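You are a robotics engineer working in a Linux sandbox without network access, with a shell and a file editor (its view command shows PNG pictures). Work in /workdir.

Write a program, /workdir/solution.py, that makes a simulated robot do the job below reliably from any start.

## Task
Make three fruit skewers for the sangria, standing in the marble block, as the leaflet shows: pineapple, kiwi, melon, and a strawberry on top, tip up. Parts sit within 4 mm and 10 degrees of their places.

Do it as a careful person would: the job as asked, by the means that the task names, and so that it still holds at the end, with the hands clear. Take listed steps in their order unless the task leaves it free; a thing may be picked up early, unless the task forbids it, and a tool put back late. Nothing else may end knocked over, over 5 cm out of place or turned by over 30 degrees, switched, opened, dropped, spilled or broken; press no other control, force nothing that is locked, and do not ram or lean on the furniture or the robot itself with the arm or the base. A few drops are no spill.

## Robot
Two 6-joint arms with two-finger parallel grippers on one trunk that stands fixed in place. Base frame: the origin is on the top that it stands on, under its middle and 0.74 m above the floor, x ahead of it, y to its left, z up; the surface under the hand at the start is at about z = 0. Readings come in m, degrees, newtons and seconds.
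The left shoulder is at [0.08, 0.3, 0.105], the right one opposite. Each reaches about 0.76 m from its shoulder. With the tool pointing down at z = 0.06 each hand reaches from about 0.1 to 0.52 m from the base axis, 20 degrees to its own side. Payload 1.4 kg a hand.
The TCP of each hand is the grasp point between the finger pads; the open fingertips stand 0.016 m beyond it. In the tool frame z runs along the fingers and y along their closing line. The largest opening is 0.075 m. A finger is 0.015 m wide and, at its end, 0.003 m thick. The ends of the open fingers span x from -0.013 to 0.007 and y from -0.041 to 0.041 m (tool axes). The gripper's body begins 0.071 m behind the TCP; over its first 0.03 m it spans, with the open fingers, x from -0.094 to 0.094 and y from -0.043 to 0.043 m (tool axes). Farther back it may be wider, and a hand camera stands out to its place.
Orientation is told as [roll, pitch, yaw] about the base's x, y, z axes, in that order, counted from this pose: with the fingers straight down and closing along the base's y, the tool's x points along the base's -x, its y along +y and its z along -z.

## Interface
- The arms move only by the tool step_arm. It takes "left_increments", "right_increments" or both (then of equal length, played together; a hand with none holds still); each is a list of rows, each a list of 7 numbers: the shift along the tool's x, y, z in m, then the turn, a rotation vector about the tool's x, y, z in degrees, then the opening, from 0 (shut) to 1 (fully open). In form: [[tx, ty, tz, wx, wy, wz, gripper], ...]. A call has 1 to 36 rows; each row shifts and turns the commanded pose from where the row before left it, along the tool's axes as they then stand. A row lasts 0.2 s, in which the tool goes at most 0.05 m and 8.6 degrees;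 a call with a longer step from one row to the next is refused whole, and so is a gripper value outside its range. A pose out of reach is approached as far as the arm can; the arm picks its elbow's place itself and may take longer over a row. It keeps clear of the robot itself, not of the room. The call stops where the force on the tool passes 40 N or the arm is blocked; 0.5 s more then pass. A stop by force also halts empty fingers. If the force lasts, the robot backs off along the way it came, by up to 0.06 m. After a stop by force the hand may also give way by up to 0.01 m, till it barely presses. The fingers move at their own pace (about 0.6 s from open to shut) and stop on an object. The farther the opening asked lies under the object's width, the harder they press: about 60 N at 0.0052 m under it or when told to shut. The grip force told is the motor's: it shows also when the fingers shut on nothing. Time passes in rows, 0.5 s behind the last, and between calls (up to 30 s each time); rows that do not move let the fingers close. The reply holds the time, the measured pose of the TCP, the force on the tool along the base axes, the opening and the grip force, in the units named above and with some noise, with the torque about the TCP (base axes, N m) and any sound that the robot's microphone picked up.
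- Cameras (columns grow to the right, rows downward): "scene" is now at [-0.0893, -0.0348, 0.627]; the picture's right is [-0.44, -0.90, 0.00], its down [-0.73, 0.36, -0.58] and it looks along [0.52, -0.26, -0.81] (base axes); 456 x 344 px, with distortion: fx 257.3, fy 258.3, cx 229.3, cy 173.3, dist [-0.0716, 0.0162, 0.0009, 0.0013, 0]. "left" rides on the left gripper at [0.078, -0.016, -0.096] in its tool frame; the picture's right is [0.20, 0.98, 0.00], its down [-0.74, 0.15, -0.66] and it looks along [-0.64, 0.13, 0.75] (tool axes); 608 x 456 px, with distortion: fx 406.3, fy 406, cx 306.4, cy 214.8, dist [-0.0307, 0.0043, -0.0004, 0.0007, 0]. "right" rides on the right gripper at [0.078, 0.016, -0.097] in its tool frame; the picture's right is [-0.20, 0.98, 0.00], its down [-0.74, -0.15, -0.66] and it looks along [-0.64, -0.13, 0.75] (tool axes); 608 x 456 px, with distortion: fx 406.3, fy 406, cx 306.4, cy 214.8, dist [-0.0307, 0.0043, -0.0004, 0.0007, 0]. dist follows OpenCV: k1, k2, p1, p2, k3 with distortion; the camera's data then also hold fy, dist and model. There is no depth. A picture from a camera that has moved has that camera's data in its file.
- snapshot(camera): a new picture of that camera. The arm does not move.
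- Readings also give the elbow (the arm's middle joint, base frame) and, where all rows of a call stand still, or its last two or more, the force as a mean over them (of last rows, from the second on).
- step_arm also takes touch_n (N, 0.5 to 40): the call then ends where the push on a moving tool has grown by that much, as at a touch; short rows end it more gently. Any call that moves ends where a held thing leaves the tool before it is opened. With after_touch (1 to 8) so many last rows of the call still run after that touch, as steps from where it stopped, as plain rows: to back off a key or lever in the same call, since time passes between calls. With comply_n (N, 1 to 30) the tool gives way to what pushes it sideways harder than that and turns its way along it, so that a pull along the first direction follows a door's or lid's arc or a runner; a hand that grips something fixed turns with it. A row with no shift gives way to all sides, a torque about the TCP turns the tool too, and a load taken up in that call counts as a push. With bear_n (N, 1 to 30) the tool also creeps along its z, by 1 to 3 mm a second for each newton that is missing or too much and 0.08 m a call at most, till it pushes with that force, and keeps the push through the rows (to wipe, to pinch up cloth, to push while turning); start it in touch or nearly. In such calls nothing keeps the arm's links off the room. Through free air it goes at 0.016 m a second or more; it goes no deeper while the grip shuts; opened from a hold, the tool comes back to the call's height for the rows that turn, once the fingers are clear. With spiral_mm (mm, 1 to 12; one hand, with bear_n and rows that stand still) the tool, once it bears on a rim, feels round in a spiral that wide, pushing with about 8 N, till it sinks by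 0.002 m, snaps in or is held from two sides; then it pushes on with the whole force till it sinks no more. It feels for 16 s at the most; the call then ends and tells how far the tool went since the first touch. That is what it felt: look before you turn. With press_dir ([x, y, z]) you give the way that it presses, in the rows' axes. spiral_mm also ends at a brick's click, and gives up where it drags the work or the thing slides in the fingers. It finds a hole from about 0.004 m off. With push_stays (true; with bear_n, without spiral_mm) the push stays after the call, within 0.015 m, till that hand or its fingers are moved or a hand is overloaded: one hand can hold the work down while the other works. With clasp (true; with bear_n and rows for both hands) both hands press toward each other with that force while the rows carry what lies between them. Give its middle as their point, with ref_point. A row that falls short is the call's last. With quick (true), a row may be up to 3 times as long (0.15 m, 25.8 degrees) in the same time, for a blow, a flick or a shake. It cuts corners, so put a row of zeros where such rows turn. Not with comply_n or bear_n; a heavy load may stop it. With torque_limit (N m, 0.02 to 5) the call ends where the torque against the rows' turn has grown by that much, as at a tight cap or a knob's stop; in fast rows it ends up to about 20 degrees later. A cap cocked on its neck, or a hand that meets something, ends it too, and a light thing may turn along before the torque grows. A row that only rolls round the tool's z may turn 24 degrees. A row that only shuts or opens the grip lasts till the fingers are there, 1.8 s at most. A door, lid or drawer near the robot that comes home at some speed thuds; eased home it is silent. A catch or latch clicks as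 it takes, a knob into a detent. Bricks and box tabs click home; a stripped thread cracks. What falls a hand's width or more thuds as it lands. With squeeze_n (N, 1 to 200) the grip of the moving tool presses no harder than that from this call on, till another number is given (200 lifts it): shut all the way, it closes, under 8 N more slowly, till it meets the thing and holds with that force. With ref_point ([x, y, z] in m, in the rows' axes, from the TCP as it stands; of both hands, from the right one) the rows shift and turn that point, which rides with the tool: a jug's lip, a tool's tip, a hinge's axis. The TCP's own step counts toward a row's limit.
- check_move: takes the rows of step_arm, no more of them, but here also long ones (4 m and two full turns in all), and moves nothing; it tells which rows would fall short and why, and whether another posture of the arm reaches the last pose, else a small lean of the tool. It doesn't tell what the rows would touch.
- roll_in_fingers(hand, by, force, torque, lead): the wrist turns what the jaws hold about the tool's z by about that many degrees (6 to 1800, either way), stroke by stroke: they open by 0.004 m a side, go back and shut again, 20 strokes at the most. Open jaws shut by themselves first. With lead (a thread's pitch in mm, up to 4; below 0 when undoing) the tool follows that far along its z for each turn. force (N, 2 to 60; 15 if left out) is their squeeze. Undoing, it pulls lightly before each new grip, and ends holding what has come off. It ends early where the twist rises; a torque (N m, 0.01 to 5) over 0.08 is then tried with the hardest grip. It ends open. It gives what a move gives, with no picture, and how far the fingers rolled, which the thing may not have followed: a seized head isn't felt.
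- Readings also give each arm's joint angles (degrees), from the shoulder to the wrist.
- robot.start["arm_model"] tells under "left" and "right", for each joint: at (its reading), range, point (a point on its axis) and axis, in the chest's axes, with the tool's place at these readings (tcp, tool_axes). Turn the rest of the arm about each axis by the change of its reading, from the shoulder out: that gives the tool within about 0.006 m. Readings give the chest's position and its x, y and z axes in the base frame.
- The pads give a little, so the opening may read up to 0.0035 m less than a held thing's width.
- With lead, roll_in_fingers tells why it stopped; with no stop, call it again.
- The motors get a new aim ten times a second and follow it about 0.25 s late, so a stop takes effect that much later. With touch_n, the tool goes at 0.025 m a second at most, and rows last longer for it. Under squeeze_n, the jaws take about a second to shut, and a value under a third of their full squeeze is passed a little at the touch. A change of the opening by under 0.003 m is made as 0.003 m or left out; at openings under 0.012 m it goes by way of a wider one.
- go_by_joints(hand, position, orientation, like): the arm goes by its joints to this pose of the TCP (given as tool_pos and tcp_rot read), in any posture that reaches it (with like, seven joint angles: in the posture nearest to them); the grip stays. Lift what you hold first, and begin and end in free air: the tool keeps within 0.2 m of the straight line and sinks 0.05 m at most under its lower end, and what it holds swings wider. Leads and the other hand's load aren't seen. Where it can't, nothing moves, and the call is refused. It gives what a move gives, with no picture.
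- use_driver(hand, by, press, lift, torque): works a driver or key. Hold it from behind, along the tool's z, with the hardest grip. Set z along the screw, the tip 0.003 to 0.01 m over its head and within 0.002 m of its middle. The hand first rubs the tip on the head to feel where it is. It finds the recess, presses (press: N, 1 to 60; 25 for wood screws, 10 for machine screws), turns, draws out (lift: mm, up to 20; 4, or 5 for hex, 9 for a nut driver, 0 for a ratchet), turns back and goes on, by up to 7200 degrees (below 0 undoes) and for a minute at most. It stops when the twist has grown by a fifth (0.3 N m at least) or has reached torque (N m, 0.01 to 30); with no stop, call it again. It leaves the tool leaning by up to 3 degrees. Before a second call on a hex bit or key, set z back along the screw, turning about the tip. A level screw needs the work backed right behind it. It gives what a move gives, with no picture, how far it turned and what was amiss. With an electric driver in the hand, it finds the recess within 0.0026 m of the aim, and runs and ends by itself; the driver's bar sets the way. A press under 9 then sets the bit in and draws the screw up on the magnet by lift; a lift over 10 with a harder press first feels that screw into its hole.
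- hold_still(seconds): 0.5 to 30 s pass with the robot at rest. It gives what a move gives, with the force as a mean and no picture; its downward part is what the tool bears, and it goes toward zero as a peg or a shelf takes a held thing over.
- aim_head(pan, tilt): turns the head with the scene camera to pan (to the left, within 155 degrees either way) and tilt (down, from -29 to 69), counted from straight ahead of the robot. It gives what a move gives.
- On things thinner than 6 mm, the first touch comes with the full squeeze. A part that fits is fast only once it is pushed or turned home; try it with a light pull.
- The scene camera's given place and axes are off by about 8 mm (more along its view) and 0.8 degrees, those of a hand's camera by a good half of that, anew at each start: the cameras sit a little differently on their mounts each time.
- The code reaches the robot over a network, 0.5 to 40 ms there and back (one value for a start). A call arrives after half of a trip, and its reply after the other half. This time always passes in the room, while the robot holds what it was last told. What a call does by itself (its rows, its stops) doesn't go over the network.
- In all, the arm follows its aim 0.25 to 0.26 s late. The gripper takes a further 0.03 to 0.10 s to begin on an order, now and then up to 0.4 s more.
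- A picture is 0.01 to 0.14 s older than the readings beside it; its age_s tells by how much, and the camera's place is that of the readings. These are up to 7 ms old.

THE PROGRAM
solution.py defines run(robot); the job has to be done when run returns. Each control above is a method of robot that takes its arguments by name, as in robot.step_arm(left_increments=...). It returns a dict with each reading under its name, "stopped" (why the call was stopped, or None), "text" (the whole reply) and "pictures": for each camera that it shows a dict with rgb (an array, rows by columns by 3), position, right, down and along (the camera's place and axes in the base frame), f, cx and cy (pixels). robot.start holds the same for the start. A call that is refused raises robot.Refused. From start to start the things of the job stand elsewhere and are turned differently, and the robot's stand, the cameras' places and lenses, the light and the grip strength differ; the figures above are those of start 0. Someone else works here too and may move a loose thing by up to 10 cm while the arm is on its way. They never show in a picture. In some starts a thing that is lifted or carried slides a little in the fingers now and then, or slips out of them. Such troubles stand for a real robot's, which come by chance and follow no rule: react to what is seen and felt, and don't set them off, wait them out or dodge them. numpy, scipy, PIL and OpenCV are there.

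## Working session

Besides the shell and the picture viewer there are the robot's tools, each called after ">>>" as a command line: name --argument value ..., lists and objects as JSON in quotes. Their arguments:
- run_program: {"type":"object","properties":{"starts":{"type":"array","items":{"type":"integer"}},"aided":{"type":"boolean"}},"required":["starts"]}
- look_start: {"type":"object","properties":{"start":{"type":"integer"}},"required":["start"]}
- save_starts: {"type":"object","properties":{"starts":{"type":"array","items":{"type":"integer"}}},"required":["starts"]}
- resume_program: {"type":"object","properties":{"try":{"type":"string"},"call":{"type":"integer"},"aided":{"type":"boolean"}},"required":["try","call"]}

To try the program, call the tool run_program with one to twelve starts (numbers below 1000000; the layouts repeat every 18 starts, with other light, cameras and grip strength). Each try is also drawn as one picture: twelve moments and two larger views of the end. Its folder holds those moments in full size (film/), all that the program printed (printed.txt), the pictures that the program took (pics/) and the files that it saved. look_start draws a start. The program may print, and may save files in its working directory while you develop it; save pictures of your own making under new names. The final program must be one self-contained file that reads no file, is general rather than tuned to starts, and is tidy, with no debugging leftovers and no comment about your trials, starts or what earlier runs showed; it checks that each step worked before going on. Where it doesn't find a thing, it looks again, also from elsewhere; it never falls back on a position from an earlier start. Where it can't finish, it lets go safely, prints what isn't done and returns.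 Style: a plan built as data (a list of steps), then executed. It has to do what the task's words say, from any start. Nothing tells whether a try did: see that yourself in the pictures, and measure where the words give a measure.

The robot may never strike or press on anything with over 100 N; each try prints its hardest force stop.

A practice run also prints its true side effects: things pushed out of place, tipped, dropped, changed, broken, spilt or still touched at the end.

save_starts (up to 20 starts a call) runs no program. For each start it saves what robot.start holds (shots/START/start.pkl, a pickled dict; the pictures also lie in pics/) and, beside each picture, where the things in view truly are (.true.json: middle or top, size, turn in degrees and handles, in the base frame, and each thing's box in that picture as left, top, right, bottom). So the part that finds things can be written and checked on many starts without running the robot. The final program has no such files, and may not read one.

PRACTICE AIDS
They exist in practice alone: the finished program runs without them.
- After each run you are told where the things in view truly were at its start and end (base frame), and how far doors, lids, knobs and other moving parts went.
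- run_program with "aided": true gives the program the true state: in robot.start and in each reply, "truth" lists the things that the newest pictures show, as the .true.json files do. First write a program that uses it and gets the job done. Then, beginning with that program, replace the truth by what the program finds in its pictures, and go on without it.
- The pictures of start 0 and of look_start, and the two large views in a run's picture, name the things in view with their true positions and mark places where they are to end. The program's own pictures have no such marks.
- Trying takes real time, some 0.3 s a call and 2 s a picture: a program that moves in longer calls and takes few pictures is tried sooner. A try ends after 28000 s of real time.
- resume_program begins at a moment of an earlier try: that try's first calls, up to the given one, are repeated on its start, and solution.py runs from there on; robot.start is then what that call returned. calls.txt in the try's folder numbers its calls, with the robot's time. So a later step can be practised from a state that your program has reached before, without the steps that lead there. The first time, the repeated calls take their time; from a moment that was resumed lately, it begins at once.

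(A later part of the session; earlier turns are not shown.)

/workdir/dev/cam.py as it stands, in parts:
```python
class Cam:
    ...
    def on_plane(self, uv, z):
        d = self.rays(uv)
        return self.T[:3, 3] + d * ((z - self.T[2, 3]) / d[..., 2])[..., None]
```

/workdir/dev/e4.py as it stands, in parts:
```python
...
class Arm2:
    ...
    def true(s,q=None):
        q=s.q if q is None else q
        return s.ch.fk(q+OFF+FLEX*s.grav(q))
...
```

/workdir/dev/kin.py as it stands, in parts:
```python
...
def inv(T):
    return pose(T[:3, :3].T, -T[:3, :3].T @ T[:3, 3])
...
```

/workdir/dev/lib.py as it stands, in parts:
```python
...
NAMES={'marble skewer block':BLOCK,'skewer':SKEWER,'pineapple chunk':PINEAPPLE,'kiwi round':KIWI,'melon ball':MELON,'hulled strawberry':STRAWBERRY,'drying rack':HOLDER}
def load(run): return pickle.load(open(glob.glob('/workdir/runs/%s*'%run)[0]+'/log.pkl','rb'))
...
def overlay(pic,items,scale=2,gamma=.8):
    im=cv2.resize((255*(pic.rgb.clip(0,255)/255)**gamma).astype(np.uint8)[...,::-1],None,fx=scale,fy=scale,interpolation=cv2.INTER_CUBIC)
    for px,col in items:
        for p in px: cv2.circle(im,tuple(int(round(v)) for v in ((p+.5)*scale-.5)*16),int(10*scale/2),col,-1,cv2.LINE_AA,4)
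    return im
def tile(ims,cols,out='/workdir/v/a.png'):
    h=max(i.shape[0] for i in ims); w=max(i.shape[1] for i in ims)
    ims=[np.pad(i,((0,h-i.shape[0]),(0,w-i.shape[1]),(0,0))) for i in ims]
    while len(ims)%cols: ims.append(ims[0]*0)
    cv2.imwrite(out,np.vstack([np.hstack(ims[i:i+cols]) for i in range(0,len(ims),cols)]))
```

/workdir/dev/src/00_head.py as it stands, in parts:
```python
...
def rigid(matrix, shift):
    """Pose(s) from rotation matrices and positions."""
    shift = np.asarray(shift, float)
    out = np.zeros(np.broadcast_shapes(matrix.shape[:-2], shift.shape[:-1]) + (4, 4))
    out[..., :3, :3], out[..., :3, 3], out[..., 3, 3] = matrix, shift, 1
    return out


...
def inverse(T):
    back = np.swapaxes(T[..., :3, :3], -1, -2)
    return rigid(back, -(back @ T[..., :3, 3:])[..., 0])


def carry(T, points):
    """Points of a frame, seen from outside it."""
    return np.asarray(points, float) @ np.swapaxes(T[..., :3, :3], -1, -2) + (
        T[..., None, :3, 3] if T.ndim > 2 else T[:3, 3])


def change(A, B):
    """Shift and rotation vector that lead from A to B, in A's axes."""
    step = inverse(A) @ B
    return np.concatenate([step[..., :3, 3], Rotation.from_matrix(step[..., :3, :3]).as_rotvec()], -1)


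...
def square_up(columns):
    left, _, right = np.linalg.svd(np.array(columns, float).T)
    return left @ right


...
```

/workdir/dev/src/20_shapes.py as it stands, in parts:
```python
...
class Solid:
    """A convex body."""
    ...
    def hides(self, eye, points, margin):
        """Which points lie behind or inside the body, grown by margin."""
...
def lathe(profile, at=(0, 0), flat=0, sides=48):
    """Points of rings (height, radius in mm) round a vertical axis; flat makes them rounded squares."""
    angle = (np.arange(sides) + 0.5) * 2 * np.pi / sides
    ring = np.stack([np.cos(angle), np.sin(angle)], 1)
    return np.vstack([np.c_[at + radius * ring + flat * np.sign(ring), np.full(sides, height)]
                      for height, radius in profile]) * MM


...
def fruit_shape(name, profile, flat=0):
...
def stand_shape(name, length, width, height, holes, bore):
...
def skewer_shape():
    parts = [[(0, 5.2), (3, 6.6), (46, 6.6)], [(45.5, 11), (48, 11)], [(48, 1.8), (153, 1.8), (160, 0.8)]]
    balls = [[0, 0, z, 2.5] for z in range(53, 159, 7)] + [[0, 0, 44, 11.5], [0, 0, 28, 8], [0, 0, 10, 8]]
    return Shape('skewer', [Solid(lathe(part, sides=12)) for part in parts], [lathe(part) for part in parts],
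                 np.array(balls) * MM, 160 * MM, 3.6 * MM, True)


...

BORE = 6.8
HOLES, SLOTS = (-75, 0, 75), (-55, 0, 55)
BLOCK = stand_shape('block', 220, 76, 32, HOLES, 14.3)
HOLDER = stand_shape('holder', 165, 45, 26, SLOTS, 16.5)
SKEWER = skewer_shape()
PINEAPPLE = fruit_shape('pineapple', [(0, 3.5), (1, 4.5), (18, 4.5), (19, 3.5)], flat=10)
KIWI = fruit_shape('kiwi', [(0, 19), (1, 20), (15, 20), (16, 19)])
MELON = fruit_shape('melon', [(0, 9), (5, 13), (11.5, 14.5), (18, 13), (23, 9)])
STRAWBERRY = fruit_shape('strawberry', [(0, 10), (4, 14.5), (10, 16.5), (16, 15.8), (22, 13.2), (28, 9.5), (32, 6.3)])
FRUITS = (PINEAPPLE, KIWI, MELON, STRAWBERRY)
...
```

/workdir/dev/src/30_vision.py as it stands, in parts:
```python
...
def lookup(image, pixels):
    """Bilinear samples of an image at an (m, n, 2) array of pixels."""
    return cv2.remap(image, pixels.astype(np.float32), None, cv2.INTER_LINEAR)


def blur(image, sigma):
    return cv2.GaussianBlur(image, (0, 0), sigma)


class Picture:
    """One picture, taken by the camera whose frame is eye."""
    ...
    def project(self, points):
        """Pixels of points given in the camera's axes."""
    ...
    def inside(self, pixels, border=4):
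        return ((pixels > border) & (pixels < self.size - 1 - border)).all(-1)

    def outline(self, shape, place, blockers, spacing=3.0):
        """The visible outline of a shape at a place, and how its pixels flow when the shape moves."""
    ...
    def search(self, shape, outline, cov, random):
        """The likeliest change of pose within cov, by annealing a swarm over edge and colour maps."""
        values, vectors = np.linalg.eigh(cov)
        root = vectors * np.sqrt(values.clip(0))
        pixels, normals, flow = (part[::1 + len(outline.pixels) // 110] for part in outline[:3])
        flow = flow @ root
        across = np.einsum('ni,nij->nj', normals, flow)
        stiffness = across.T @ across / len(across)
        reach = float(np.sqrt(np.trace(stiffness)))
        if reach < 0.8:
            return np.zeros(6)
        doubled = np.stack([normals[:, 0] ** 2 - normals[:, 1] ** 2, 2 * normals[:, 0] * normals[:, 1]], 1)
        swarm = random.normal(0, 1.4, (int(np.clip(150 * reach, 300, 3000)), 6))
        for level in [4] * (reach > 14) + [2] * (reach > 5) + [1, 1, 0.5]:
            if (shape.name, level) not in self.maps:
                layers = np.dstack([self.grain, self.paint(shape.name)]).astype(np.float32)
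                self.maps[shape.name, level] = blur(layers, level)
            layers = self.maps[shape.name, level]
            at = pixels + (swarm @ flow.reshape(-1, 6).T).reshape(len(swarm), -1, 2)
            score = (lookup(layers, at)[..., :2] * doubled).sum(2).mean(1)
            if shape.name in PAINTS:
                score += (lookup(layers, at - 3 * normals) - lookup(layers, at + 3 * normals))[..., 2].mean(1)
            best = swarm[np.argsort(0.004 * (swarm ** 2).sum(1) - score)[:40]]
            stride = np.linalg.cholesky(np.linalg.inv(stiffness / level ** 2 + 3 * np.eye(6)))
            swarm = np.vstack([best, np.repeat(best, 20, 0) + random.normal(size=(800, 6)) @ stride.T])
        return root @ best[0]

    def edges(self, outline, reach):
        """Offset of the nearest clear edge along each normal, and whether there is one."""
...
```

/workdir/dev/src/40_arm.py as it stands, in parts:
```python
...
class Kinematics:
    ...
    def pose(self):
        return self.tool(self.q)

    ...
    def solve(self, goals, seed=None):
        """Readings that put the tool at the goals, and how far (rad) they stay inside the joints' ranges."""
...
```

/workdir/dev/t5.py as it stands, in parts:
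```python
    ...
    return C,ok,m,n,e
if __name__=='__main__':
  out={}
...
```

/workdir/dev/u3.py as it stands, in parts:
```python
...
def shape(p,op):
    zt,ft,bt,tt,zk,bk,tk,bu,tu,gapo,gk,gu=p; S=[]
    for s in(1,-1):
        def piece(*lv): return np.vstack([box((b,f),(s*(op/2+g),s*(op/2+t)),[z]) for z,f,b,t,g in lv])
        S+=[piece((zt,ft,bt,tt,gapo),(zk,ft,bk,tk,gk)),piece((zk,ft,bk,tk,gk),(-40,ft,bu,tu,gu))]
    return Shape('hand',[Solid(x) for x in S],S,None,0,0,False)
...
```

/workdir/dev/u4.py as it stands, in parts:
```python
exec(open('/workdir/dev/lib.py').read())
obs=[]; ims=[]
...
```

View /workdir/v/a.png

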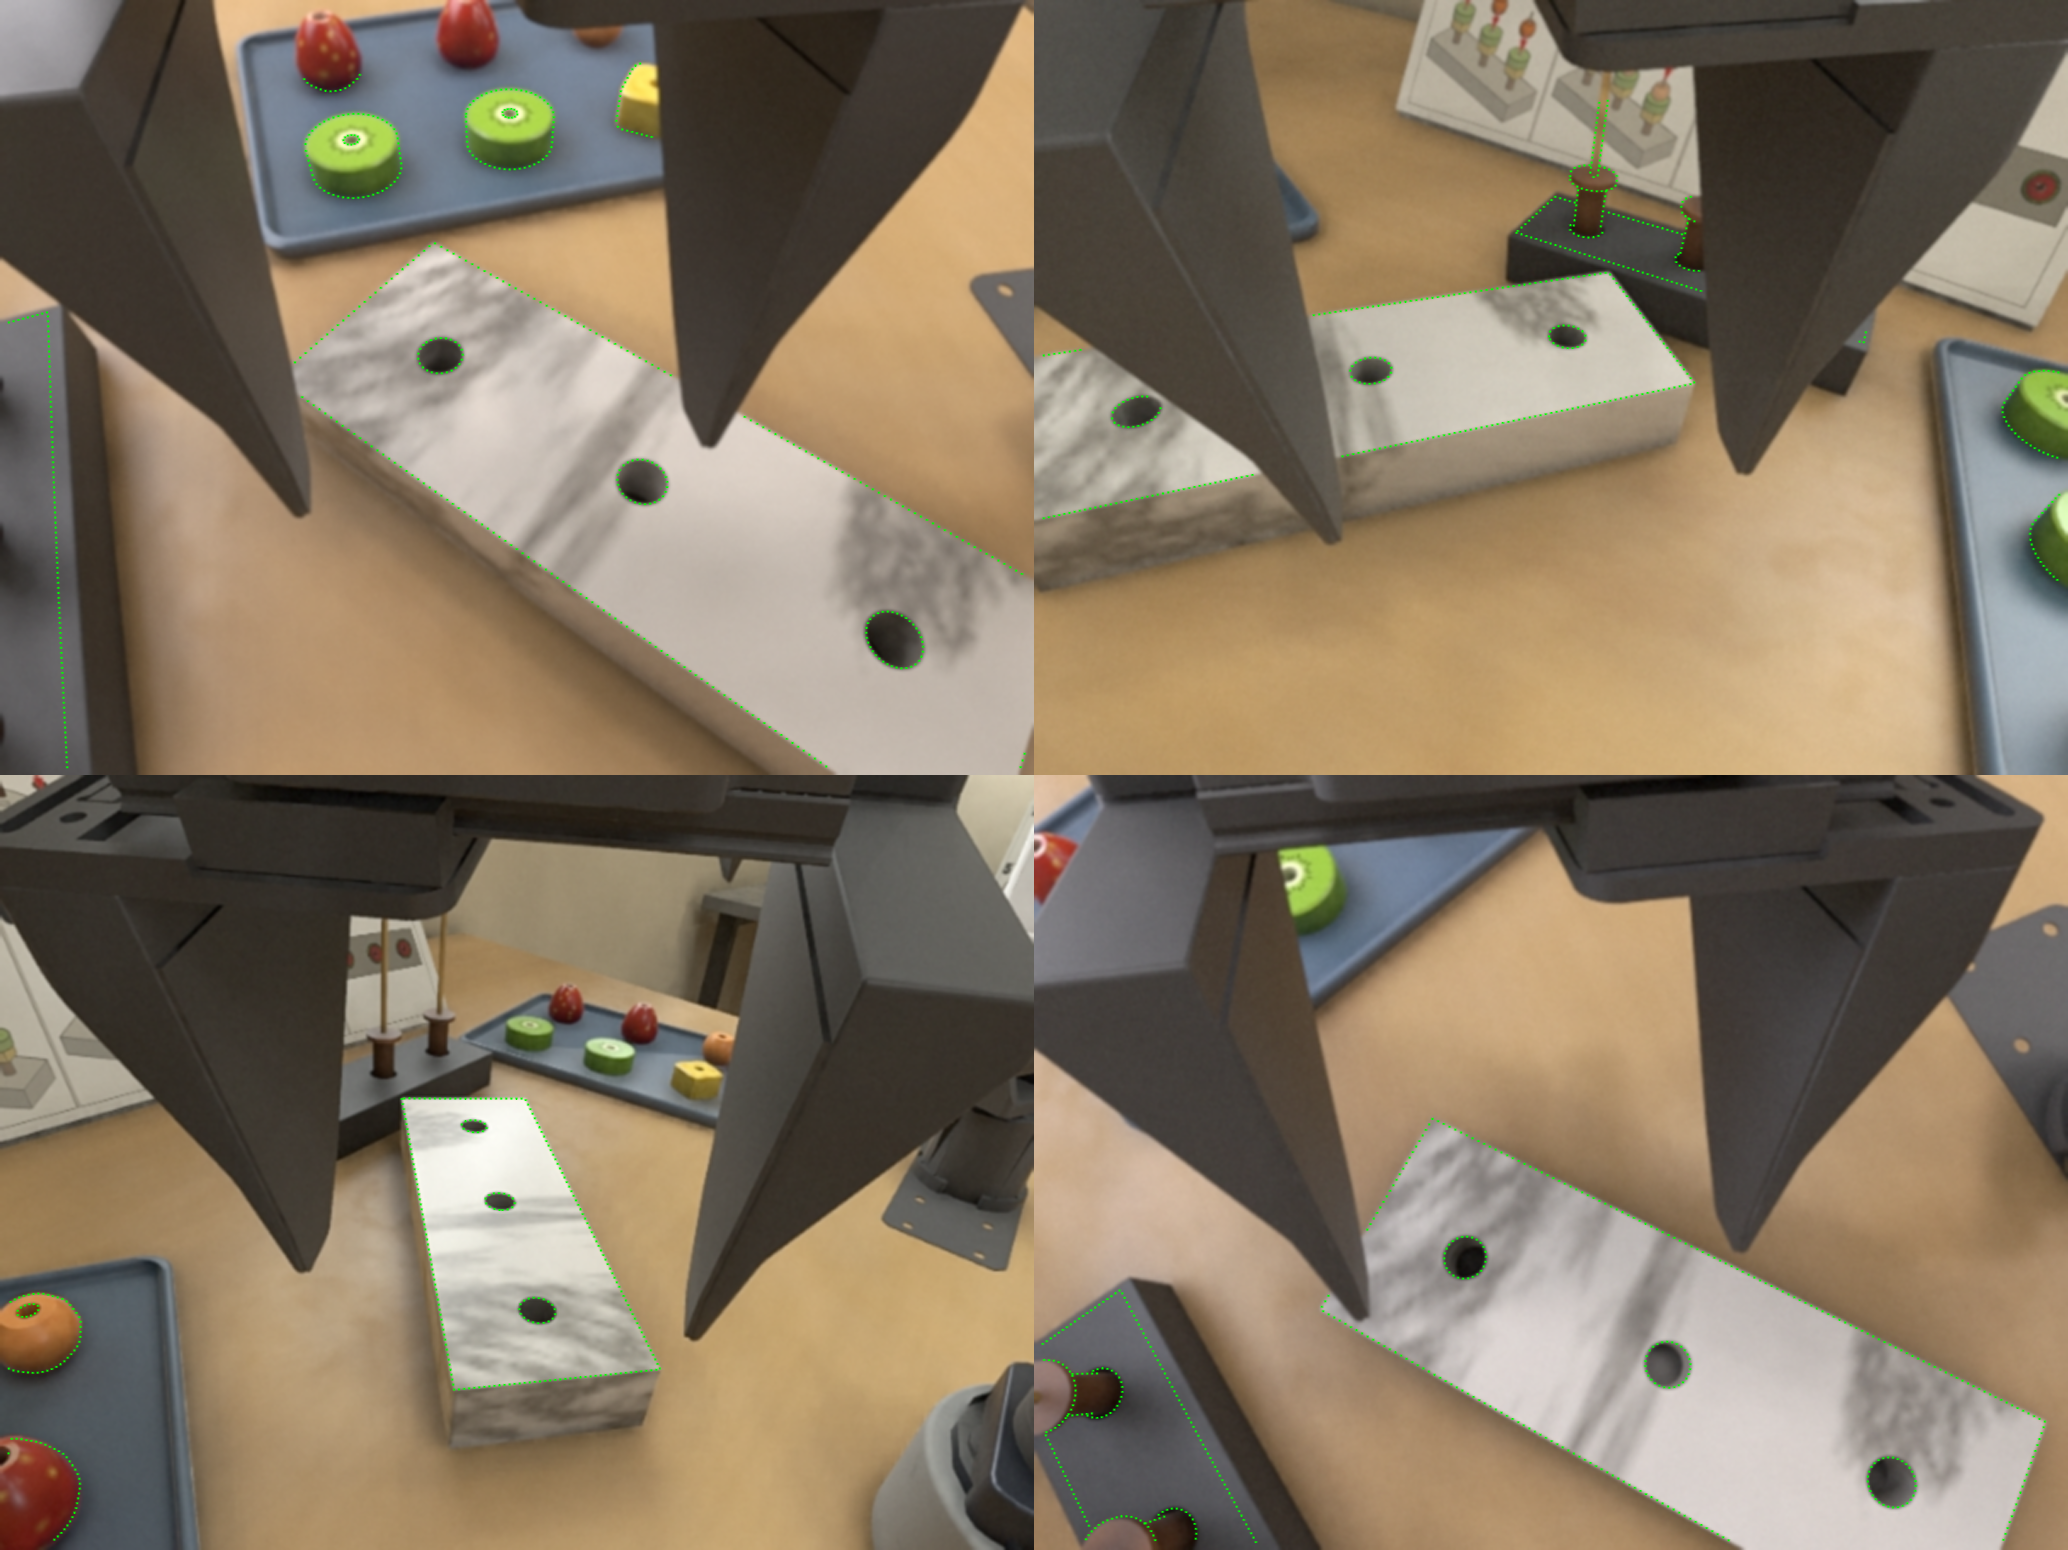

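```bash
cd /workdir; sed -i "s/stand_shape('holder', 165, 45, 26, SLOTS, 16.5)/stand_shape('holder', 170, 52, 26, SLOTS, 16.5)/" dev/src/20_shapes.py; python3 dev/u4.py >/dev/null
cat > dev/shapefit.py <<'E'
exec(open('/workdir/dev/lib.py').read())
E_=namedtuple('E','pose')
def fr(name,prof,flat,bore):
    s=fruit_shape(name,prof,flat); s.drawn[1:]=[lathe([(l,bore/2)]) for l in(0,prof[-1][0])]; return s
def sk(p):
    parts=[[(0,p[0]),(p[1],p[2]),(p[3]+.5,p[2])],[(p[3],p[4]),(p[5],p[4])],[(p[5],p[6]),(p[7],p[6]),(p[9],p[8])]]
    return SKEWER._replace(solids=[Solid(lathe(x,sides=12)) for x in parts],drawn=[lathe(x) for x in parts])
MODELS={'holder':(lambda p:stand_shape('holder',p[0],p[1],p[2],(-p[4],0,p[4]),p[3]),[170,52,26,16.5,55],[5,5,2,2,.5]),
 'block':(lambda p:stand_shape('block',p[0],p[1],32,(-p[3],0,p[3]),p[2]),[220,76,14.3,75],[.3,.3,1,.1]),
 'skewer':(sk,[5.2,3,6.6,45.5,11,48,1.8,153,.8,160],[1,1.5,.5,2,.3,2,.3,2,.4,.3]),
 'pineapple':(lambda p:fr('pineapple',[(0,p[1]-p[3]),(p[2],p[1]),(p[4]-p[2],p[1]),(p[4],p[1]-p[3])],p[0]-p[1],p[5]),[14.5,4.5,1,1,19,6.8],[.3,1.5,.6,.6,.3,1]),
 'kiwi':(lambda p:fr('kiwi',[(0,p[0]-p[2]),(p[1],p[0]),(p[3]-p[1],p[0]),(p[3],p[0]-p[2])],0,p[4]),[20,1,1,16,6.8],[.3,.6,.6,.3,1]),
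 'melon':(lambda p:fr('melon',[(0,p[0]),(p[1],p[2]),(p[4]/2,p[3]),(p[4]-p[1],p[2]),(p[4],p[0])],0,p[5]),[9,5,13,14.5,23,6.8],[1.5,1.5,1,.3,.3,1]),
 'strawberry':(lambda p:fr('strawberry',list(zip([0,4,10,16,22,28,p[7]],p[:7])),0,p[8]),[10,14.5,16.5,15.8,13.2,9.5,6.3,32,6.8],[2,1,.5,1,1,1,1,.3,1])}
def shapefit(obs,name,start=None,show=0):
    make,p0,sg=MODELS[name]; p0=np.array(p0,float); p=p0.copy() if start is None else np.array(start,float); sg=np.array(sg); rng=np.random.default_rng(0)
    O=[o for o in obs if o[0]==name]; O=O[::1+len(O)//90]; P=[Picture(o[1],E_(o[2])) for o in O]
    for it in range(4):
        sh=make(p); var=[make(p+.02*e) for e in np.eye(len(p))]; H=np.diag(1/np.r_[sg,.3]**2); g=np.r_[-(p-p0)/sg**2,0]; rs=[]; ims=[]; shs=[]
        for pic,(_,_,eye,T,cov,bl) in zip(P,O):
            pic.blockers=lambda *a,bl=bl:bl
            f=pic.fit(sh,T,cov*2,[],rng)
            if f is None or f.share<.4: continue
            o=pic.outline(sh,f.pose,bl); 
            if len(o.pixels)<20: continue
            off,ok=pic.edges(o,5 if it==0 and name=='holder' else 3); view=inverse(eye)@f.pose; shs.append(f.share)
            sup=lambda s:np.array([(pic.project(carry(view,c))@o.normals.T).max(0) for c in s.drawn])
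            h=sup(sh); part=abs(h-(o.pixels*o.normals).sum(1)).argmin(0); i=np.arange(len(part))
            Jp=np.c_[np.array([(sup(v)-h)[part,i]/.02 for v in var]).T,np.ones(len(i))]
            Jn=np.c_[np.einsum('ni,nij->nj',o.normals,o.flow),np.ones(len(i)),o.normals]; r=off+Jn[:,:6]@change(T,f.pose)
            Pi=np.diag([0]*6+[1/.15**2]*3); Pi[:6,:6]=np.linalg.inv(cov*1.5+np.eye(6)*1e-9)
            w=ok/(1+(off/(2 if it==0 else .8))**2)/.5; J=np.c_[Jp,Jn]; A=J.T*w@J; b=J.T*w@r; k=Jp.shape[1]
            U=A[:k,k:]@np.linalg.inv(A[k:,k:]+Pi); H+=A[:k,:k]-U@A[k:,:k]; g+=b[:k]-U@b[k:]; rs+=list(off[ok])
            if show and it==3:
                lo=o.pixels.min(0)-10; hi=o.pixels.max(0)+10; c=(lo+hi)/2; s=max(hi-lo)/2
                im=overlay(pic,[(o.pixels,(0,255,0))],4); im=cv2.getRectSubPix(im,(int(8*s),int(8*s)),tuple(map(float,c*4+1.5)))
                ims.append((s,cv2.resize(im,(330,330),interpolation=cv2.INTER_AREA)[::-1,::-1]))
        d=np.linalg.solve(H,g); p=p+d[:-1]
    print(name,len(shs),p,'grow %.2f'%d[-1],'sd',np.sqrt(np.diag(np.linalg.inv(H))),'res %.2f share %.2f'%(np.median(np.abs(rs)),np.mean(shs)),flush=True)
    return [i for s,i in sorted(ims,key=lambda x:-x[0])[:show*2:2]]
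if __name__=='__main__':
    obs=[]
    for f in sys.argv[1].split(','): obs+=pickle.load(open(f,'rb'))
    ims=[]
    for n in sys.argv[2:] or MODELS: ims+=shapefit(obs,n,show=5)
    tile(ims,5)
E
time python3 dev/shapefit.py /tmp/obs.pkl
```

```text
holder 69 [169.26  55.48  26.19  17.13  54.99] grow 0.02 sd [0.09 0.08 0.07 0.08 0.04 0.05] res 0.13 share 0.97
block 48 [220.35  76.27  14.83  75.08] grow -0.03 sd [0.05 0.04 0.04 0.02 0.04] res 0.10 share 0.99
skewer 54 [  5.2    3.     6.82  45.16  10.93  48.18   1.95 150.83   0.86 160.06] grow -0.08 sd [1.   1.5  0.05 0.07 0.06 0.06 0.04 1.21 0.13 0.25 0.07] res 0.22 share 0.82
pineapple 29 [14.45  5.54  0.82  0.76 18.79  7.06] grow -0.00 sd [0.07 0.15 0.09 0.08 0.07 0.18 0.1 ] res 0.18 share 0.98
kiwi 48 [19.73  0.65  0.59 15.97  6.86] grow -0.09 sd [0.07 0.06 0.06 0.06 0.19 0.09] res 0.16 share 0.97
melon 8 [ 9.35  4.99 13.14 14.47 22.76  7.61] grow -0.14 sd [0.14 0.24 0.07 0.1  0.12 0.23 0.14] res 0.17 share 0.99
strawberry 13 [11.02 14.91 16.34 15.22 13.48 10.36  6.5  32.26  7.65] grow -0.15 sd [0.16 0.08 0.06 0.06 0.06 0.07 0.13 0.1  0.14 0.09] res 0.25 share 0.93
real	1m6.722s
user	1m26.385s
sys	0m10.948s
```

```bash
cd /workdir; python3 - <<'E'
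s=open('dev/src/20_shapes.py').read()
s=s.replace("[[(0, 5.2), (3, 6.6), (46, 6.6)], [(45.5, 11), (48, 11)], [(48, 1.8), (153, 1.8), (160, 0.8)]]","[[(0, 5.2), (3, 6.8), (46, 6.8)], [(45.1, 10.9), (48.1, 10.9)], [(48, 1.93), (152, 1.93), (160, 0.8)]]")
s=s.replace("BORE = 6.8","BORE = 7.2").replace("220, 76, 32, HOLES, 14.3","220.3, 76.2, 32, HOLES, 14.8").replace("170, 52, 26, SLOTS, 16.5","169.3, 55.4, 26.1, SLOTS, 17.1")
s=s.replace("[(0, 3.5), (1, 4.5), (18, 4.5), (19, 3.5)], flat=10","[(0, 4.7), (0.8, 5.5), (18.1, 5.5), (18.9, 4.7)], flat=8.95")
s=s.replace("[(0, 19), (1, 20), (15, 20), (16, 19)]","[(0, 19.1), (0.65, 19.7), (15.35, 19.7), (16, 19.1)]")
s=s.replace("[(0, 9), (5, 13), (11.5, 14.5), (18, 13), (23, 9)]","[(0, 9.3), (5, 13.1), (11.4, 14.4), (17.8, 13.1), (22.8, 9.3)]")
s=s.replace("[(0, 10), (4, 14.5), (10, 16.5), (16, 15.8), (22, 13.2), (28, 9.5), (32, 6.3)]","[(0, 11), (4, 14.9), (10, 16.3), (16, 15.2), (22, 13.4), (28, 10.3), (32.2, 6.5)]")
open('dev/src/20_shapes.py','w').write(s)
E
cat > /tmp/a.py <<'E'
exec(open('/workdir/dev/lib.py').read())
import json
for s in range(18):
    st=pickle.load(open(f'/workdir/shots/{s}/start.pkl','rb'))
    j=json.load(open(glob.glob(f'/workdir/shots/{s}/pics/*scene.true.json')[0])); j=j if isinstance(j,list) else j.get('things',j)
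    print(s,st['right_tool_pos'],st['right_tcp_rot'],st['left_tool_pos'],[t['centre'][:2] for t in j if t['name']=='skewer'],st['head pan, tilt'],np.round(st['pictures']['scene']['position'],2))
exec(open('/workdir/dev/cam.py').read())
st=pickle.load(open(f'/workdir/shots/0/start.pkl','rb')); c=Cam(st['pictures']['scene']); print(c.on_plane(np.array([[202,312.],[180,312],[222,312]]),0.01)*1000)
print(st['arm_model']['left']['range'],st['arm_model']['left']['axis'])
E
python3 /tmp/a.py; ls runs/009_start8/film; cat runs/008_start8/printed.txt | head -40
```

```text
0 [0.188, -0.6227, 0.1218] [-0.3, -0.4, -0.3] [0.3975, 0.2953, 0.1152] [[0.448, -0.267], [0.448, -0.322], [0.448, -0.377]] [-26.2, 54.4] [-0.09 -0.03  0.63]
1 [0.1909, -0.6283, 0.1226] [-1.2, -0.8, -0.3] [0.396, 0.2948, 0.1142] [[0.438, -0.27], [0.451, -0.323], [0.464, -0.377]] [-43.0, 50.7] [-0.1  -0.06  0.63]
2 [0.1907, -0.6279, 0.1177] [-0.4, -0.5, -0.2] [0.3949, 0.2982, 0.1135] [[0.454, -0.174], [0.439, -0.227], [0.425, -0.28]] [-46.3, 57.8] [-0.11 -0.05  0.62]
3 [0.3977, -0.295, 0.1185] [0.5, 1.6, -0.1] [0.3984, 0.2952, 0.1103] [[0.388, -0.024], [0.392, -0.079], [0.395, -0.133]] [-7.7, 59.8] [-0.09 -0.01  0.62]
4 [0.397, -0.2954, 0.1204] [0.5, 1.7, -0.2] [0.3949, 0.2952, 0.1141] [[0.448, -0.308], [0.438, -0.363], [0.427, -0.417]] [-26.1, 51.5] [-0.09 -0.04  0.63]
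5 [0.1899, -0.6288, 0.1191] [-0.4, -0.2, -0.4] [0.3979, 0.2953, 0.1163] [[0.458, -0.309], [0.459, -0.364], [0.461, -0.419]] [-30.8, 55.5] [-0.09 -0.04  0.63]
6 [0.1611, -0.5425, 0.126] [-1.0, 0.1, -0.1] [0.398, 0.2957, 0.1213] [[0.41, -0.273], [0.42, -0.327], [0.431, -0.381]] [-36.1, 50.8] [-0.09 -0.05  0.63]
7 [0.1889, -0.6222, 0.1238] [-1.1, -0.6, -0.2] [0.3971, 0.2953, 0.1087] [[0.454, -0.291], [0.451, -0.346], [0.447, -0.401]] [-49.2, 54.1] [-0.11 -0.06  0.63]
8 [0.1903, -0.6283, 0.1166] [-0.1, -0.1, -0.2] [0.3978, 0.2966, 0.1154] [[0.444, -0.277], [0.454, -0.331], [0.466, -0.385]] [-31.3, 51.8] [-0.09 -0.04  0.63]
9 [0.3978, -0.2957, 0.1196] [0.4, 1.7, -0.1] [0.3953, 0.2958, 0.1174] [[0.463, 0.034], [0.46, -0.021], [0.458, -0.076]] [-3.8, 54.3] [-0.08 -0.01  0.63]
10 [0.1886, -0.6302, 0.117] [-0.8, 0.3, -0.4] [0.3986, 0.295, 0.1158] [[0.455, -0.28], [0.463, -0.335], [0.471, -0.39]] [-36.8, 55.5] [-0.1  -0.05  0.63]
11 [0.1869, -0.6169, 0.1193] [0.0, -0.2, -0.3] [0.3964, 0.2953, 0.1128] [[0.444, -0.299], [0.453, -0.353], [0.463, -0.407]] [-22.8, 50.7] [-0.08 -0.03  0.63]
12 [0.3979, -0.2951, 0.1192] [0.6, 1.6, -0.1] [0.3969, 0.2953, 0.113] [[0.367, -0.057], [0.374, -0.112], [0.38, -0.167]] [-1.9, 58.0] [-0.09 -0.    0.62]
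13 [0.1604, -0.5424, 0.1237] [-0.8, 0.3, -0.3] [0.3966, 0.2955, 0.1181] [[0.423, -0.256], [0.435, -0.309], [0.447, -0.363]] [-24.5, 44.6] [-0.08 -0.04  0.64]
14 [0.3965, -0.2954, 0.1189] [0.3, 2.0, -0.4] [0.3986, 0.2952, 0.1116] [[0.487, 0.174], [0.482, 0.12], [0.476, 0.065]] [5.0, 53.9] [-0.08  0.01  0.63]
15 [0.3984, -0.2949, 0.1191] [0.3, 1.4, -0.6] [0.3979, 0.2957, 0.1063] [[0.454, -0.102], [0.44, -0.155], [0.426, -0.208]] [-24.9, 55.4] [-0.09 -0.03  0.63]
16 [0.1903, -0.6291, 0.1204] [-0.8, -0.3, -0.3] [0.3982, 0.2957, 0.1102] [[0.441, -0.22], [0.446, -0.287], [0.444, -0.33]] [-18.9, 56.6] [-0.09 -0.02  0.62]
17 [0.1879, -0.6179, 0.1209] [-0.3, -0.4, -0.5] [0.3976, 0.2951, 0.1131] [[0.44, -0.291], [0.447, -0.345], [0.454, -0.4]] [-27.5, 41.3] [-0.08 -0.04  0.65]
00_0s.png
01_5s.png
02_16s.png
03_21s.png
04_32s.png
05_37s.png
06_47s.png
07_53s.png
08_63s.png
09_70s.png
10_74s.png
11_74s.pngTraceback (most recent call last):
  File "/tmp/a.py", line 8, in <module>
    st=pickle.load(open(f'/workdir/shots/0/start.pkl','rb')); c=Cam(st['pictures']['scene']); print(c.on_plane(np.array([[202,312.],[180,312],[222,312]]),0.01)*1000)
                                                                ~~~^^^^^^^^^^^^^^^^^^^^^^^^^
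  File "<string>", line 6, in __init__
NameError: name 'ortho' is not defined
```

View /workdir/runs/008_start8/film.png

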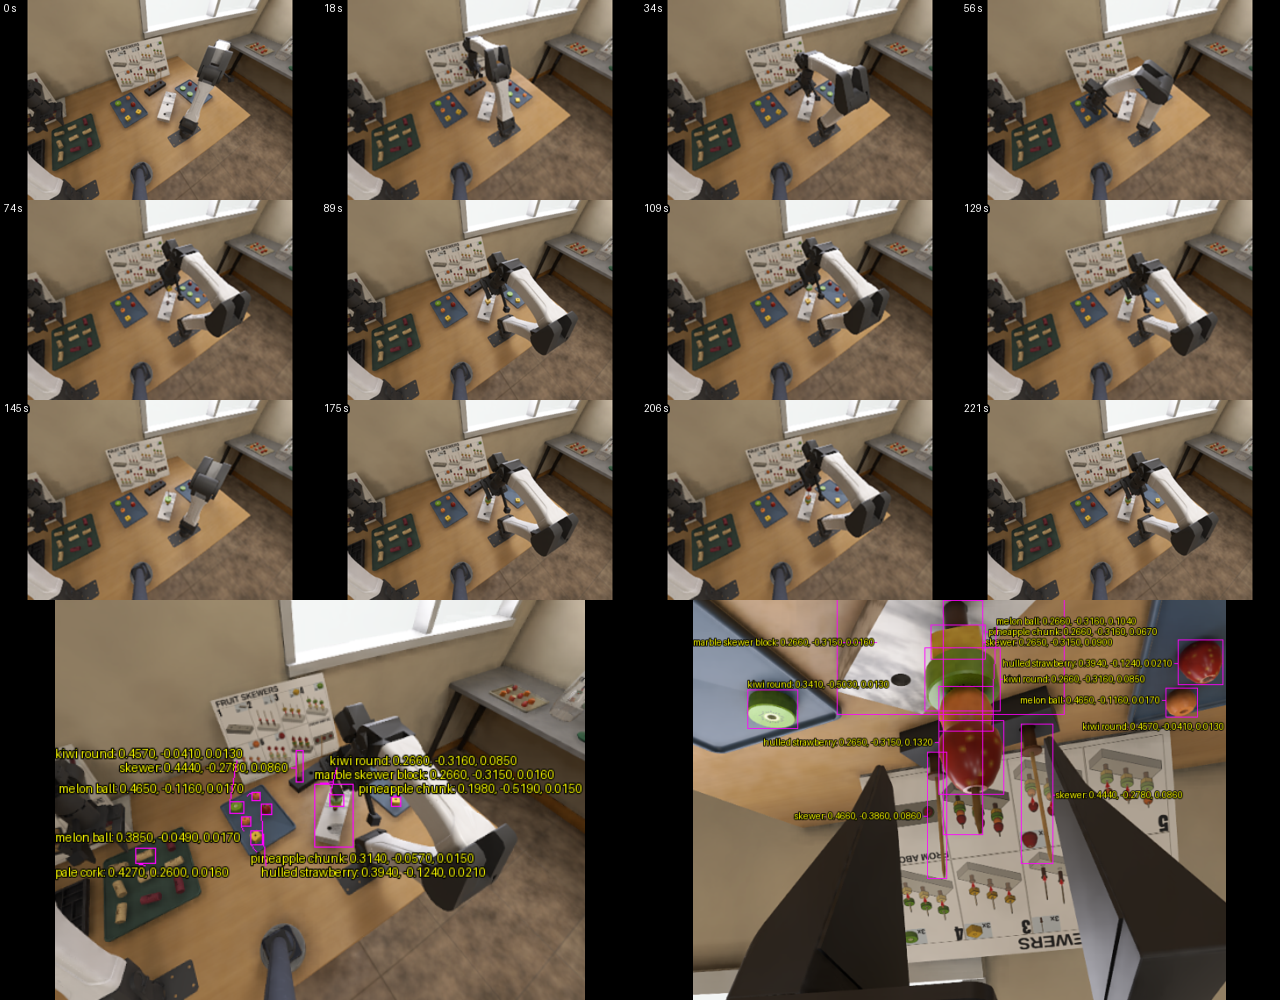

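```bash
cd /workdir; cat > dev/src/35_topview.py <<'E'


class TopView:
    """A picture laid flat on the table, for finding things of unknown place."""

    CELL = 3 * MM

    def __init__(self, picture, height, things):
        self.picture = picture
        x, y = np.meshgrid(np.arange(-0.05, 0.7, self.CELL), np.arange(-0.85, 0.7, self.CELL), indexing='ij')
        self.points = np.stack([x, y, np.full_like(x, height)], -1)
        seen = carry(inverse(picture.eye.pose), self.points)
        self.pixels = picture.project(seen)
        self.valid = picture.inside(self.pixels, 0) & (seen[..., 2] > 0.4 * norm(seen, axis=2))
        for thing in things:
            back = inverse(thing.pose)
            for solid in thing.shape.solids:
                self.valid[self.valid] = ~solid.hides(carry(back, picture.eye.pose[:3, 3]),
                                                      carry(back, self.points[self.valid]), 0)

    def layer(self, image):
        return lookup(image.astype(np.float32), self.pixels) * self.valid

    def peaks(self, score, least, apart):
        """Cells of the local maxima, best first."""
        size = 2 * int(apart / self.CELL) + 1
        cells = np.argwhere((score >= cv2.dilate(score, np.ones((size, size)))) & (score > least) & self.valid)
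        return sorted(map(tuple, cells), key=lambda cell: -score[cell])

    def fruit(self, shape):
        """(score, point) of the blobs that have the fruit's colour and size."""
        paint = self.layer(self.picture.paint(shape.name))
        score = blur(paint, 7 * MM / self.CELL) - 1.3 * blur(paint, 24 * MM / self.CELL)
        return [(score[cell], self.points[cell]) for cell in self.peaks(score, 0.06, 0.025)]

    def stands(self, shape):
        """(score, pose) of the colourless bars that have the block's or the holder's size and shade."""
        picture = self.picture
        wood = self.layer(norm(picture.chroma - (TABLE - GREY), axis=2) < 0.2)
        shade = self.layer(picture.light)
        shade /= np.median(shade[wood > 0.9]) if wood.max() > 0.9 else 128
        grey = ((0.36 - self.layer(norm(picture.chroma, axis=2))) / 0.16).clip(0, 1) * self.valid
        body = grey * ((shade - 0.7) / 0.25 if shape is BLOCK else (1.0 - shade) / 0.3).clip(0, 1)
        half = shape.solids[0].points.max(0)[:2]
        grid = np.stack(np.meshgrid(*[np.arange(-50, 51) * self.CELL] * 2, indexing='ij'), -1)
        yaws, scores = np.arange(0, 180, 5) * DEG, []
        for yaw in yaws:
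            beyond = (abs(grid @ pose(turn=yaw * UP)[:2, :2]) - half).max(2)
            inner, outer = (mask / mask.sum() for mask in (beyond < 0, (beyond > 0.012) & (beyond < 0.032)))
            scores.append(cv2.filter2D(body, -1, inner - 0.7 * outer) + 0.3 * cv2.filter2D(wood, -1, outer - inner))
        best, turn = np.max(scores, 0), yaws[np.argmax(scores, 0)]
        return [(best[cell], pose(self.points[cell] * (1, 1, 0), turn[cell] * UP))
                for cell in self.peaks(best, 0.3, 0.06)]
E
cat > dev/u5.py <<'E'
exec(open('/workdir/dev/lib.py').read())
import json
E_=namedtuple('E','pose')
for s in range(18):
    st=pickle.load(open(f'/workdir/shots/{s}/start.pkl','rb')); d=st['pictures']['scene']
    j=json.load(open(glob.glob(f'/workdir/shots/{s}/pics/*scene.true.json')[0])); j=j if isinstance(j,list) else j.get('things',j)
    pic=Picture(d,E_(rigid(square_up([d['right'],d['down'],d['along']]),d['position']))); t0=time.time()
    out='%2d'%s
    for sh in(BLOCK,HOLDER):
        c=np.mean([t['centre'] for t in j if NAMES.get(t['name']) is (BLOCK if sh is BLOCK else SKEWER)],0)
        out+=' '+sh.name[0]+':'+' '.join('%.2f/%d'%(sc,norm(T[:2,3]-c[:2])/MM) for sc,T in TopView(pic,sh.height*.7,[]).stands(sh)[:3])
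    tv=TopView(pic,.02,[])
    for sh in FRUITS:
        tr=[t['centre'][:2] for t in j if NAMES.get(t['name']) is sh]; al=[t['centre'][:2] for t in j if NAMES.get(t['name']) in FRUITS[:0] or t['name'] in('pineapple chunk','kiwi round','melon ball','hulled strawberry')]
        out+=' |'+sh.name[0]+'%d '%len(tr)+' '.join('%d%s'%(sc*100,'*' if min(norm(np.array(tr)-p[:2],axis=1))<.03 else ('o' if min(norm(np.array(al)-p[:2],axis=1))<.03 else '')) for sc,p in [x for x in tv.fruit(sh) if x[1][0]<c[0]+.07][:6])
    print(out,'%.1fs'%(time.time()-t0))
E
sed -i "s/if NAMES.get(t\['name'\]) in FRUITS\[:0\] or/if/" dev/u5.py; python3 dev/u5.py
```

```text
 0 b:0.81/292 0.74/15 0.72/263 h:1.02/399 0.83/22 0.80/569 |p3 53* 33* 9* |k3 54* 34o 28* 18o 16o |m3 23* 15* |s3 63* 60* 60* 43 37 36 5.9s
 1 b:1.19/15 1.04/152 0.92/250 h:1.16/14 1.10/388 0.79/576 |p3 60* 60* |k3 51* 50* 50* 9o 6o |m3 31* 29* |s3 63* 60* 46 45 44 7* 6.2s
 2 b:0.86/323 0.86/336 0.80/430 h:1.13/12 1.08/381 0.80/581 |p3 48* 22* 9* |k3 53* 19* 14o 12 11o 10o |m3 22* 11* |s3 63* 60* 59* 49 44 43 6.3s
 3 b:1.27/8 0.96/490 0.94/336 h:1.12/12 1.11/501 1.01/384 |p3 63* 63* 31* 25 23 21 |k3 51* 48* 39 13 11 10 |m3 45* 39* 35 33 30 27 |s3 63* 63* 62* 53 50 6.9s
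 4 b:1.19/7 0.98/130 0.84/399 h:1.10/379 1.02/4 0.77/616 |p3 63* 62* 49* 18 17 |k2 54* 54* 11o 11o 8o 7 |m3 31* 30 29 27* 13* |s3 64* 61* 60* 43 42 41 5.8s
 5 b:1.03/27 0.94/574 0.88/166 h:1.15/789 1.10/396 1.02/757 |p3 59* 55* |k3 56* 54* 49* 11 9o 8o |m3 20* 12* |s3 63* 61* 40 40 37 7.4s
 6 b:1.12/8 1.05/182 0.87/321 h:1.12/367 1.05/4 0.82/577 |p3 64* 64* |k3 49* 47* 45* |m3 48* 43* |s3 64* 49 49 48 46* 18 6.8s
 7 b:1.16/21 1.05/155 0.95/597 h:1.13/9 1.12/392 0.97/589 |p3 58* 58* |k3 51* 49* 48* 14 9o 8o |m3 20* 12* |s3 63* 59* 45 45 43 7 6.6s
 8 b:0.92/736 0.87/322 0.87/180 h:1.18/6 1.11/396 0.94/708 |p3 54* 49* |k3 49* 41* 41* 9 8 8 |m3 21* 20* |s3 63* 61* 45 45 43 34* 6.8s
 9 b:1.27/8 1.02/449 0.96/384 h:1.15/495 1.06/4 1.03/476 |p3 60* 60* 48* 24 23 20 |k3 53* 53* 50* 10 10 10o |m3 31 30 29 27* 23 22 |s3 63* 63* 62* 47 42 8 7.0s
10 b:1.02/163 1.01/273 0.97/18 h:1.11/404 1.03/9 0.94/620 |p3 64* 63* 54* |k3 51* 50* 47* 11o 11o 11 |m3 40* 35* |s3 63* 60* 59* 51 50 49 7.1s
11 b:0.98/774 0.91/180 0.88/15 h:1.08/396 1.02/7 0.98/619 |p3 50* 24* 9* |k3 54* 34* 14* 8o 8 6 |m3 17* 14* |s3 63* 60* 60* 42 41 40 8.5s
12 b:1.21/31 0.95/471 0.90/257 h:1.20/811 1.10/500 1.02/23 |p3 63* 62* 30 30 26 21* |k3 56* 49* 20 13 13 12o |m3 33* 32* 28 25 23 13* |s3 62* 62* 62* 49 49 6.2s
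13 b:0.92/203 0.86/305 0.82/709 h:1.11/365 1.09/22 0.88/750 |p3 59* 51* |k3 54* 26* 14o 14o 9* 8 |m3 20* 14* |s3 63* 59* 40* 38 34 34 6.0s
14 b:1.25/8 1.01/623 0.98/246 h:1.13/451 1.06/594 1.02/4 |p2 62* 61* 25 |k3 56* 46* 46* 17 15 11 |m2 47* 46* 38 30 8 |s3 62* 60* 59* 53 50 9 6.4s
15 b:0.99/9 0.96/645 0.88/318 h:1.17/7 1.05/396 1.05/566 |p3 60* 57* 27* 19 9 |k2 53* 48o 35* 9 8 6 |m3 43 32* 30 29 27* 15* |s3 63* 62* 62* 48 45 45 6.2s
16 b:1.28/19 1.05/290 0.99/658 h:1.15/563 1.10/691 1.07/398 |p3 62* 61* 49* |k3 51* 49* 49* 14 10o 10 |m3 24* 20* |s3 63* 61* 61* 47 45 44 6.5s
17 b:0.99/29 0.93/199 0.88/397 h:1.19/21 1.11/376 0.87/272 |p3 62* 61* 46* |k3 51* 50* 48* 19 15 12 |m3 34* 27* |s3 62* 60* 60* 49 48 47 6.1s
```

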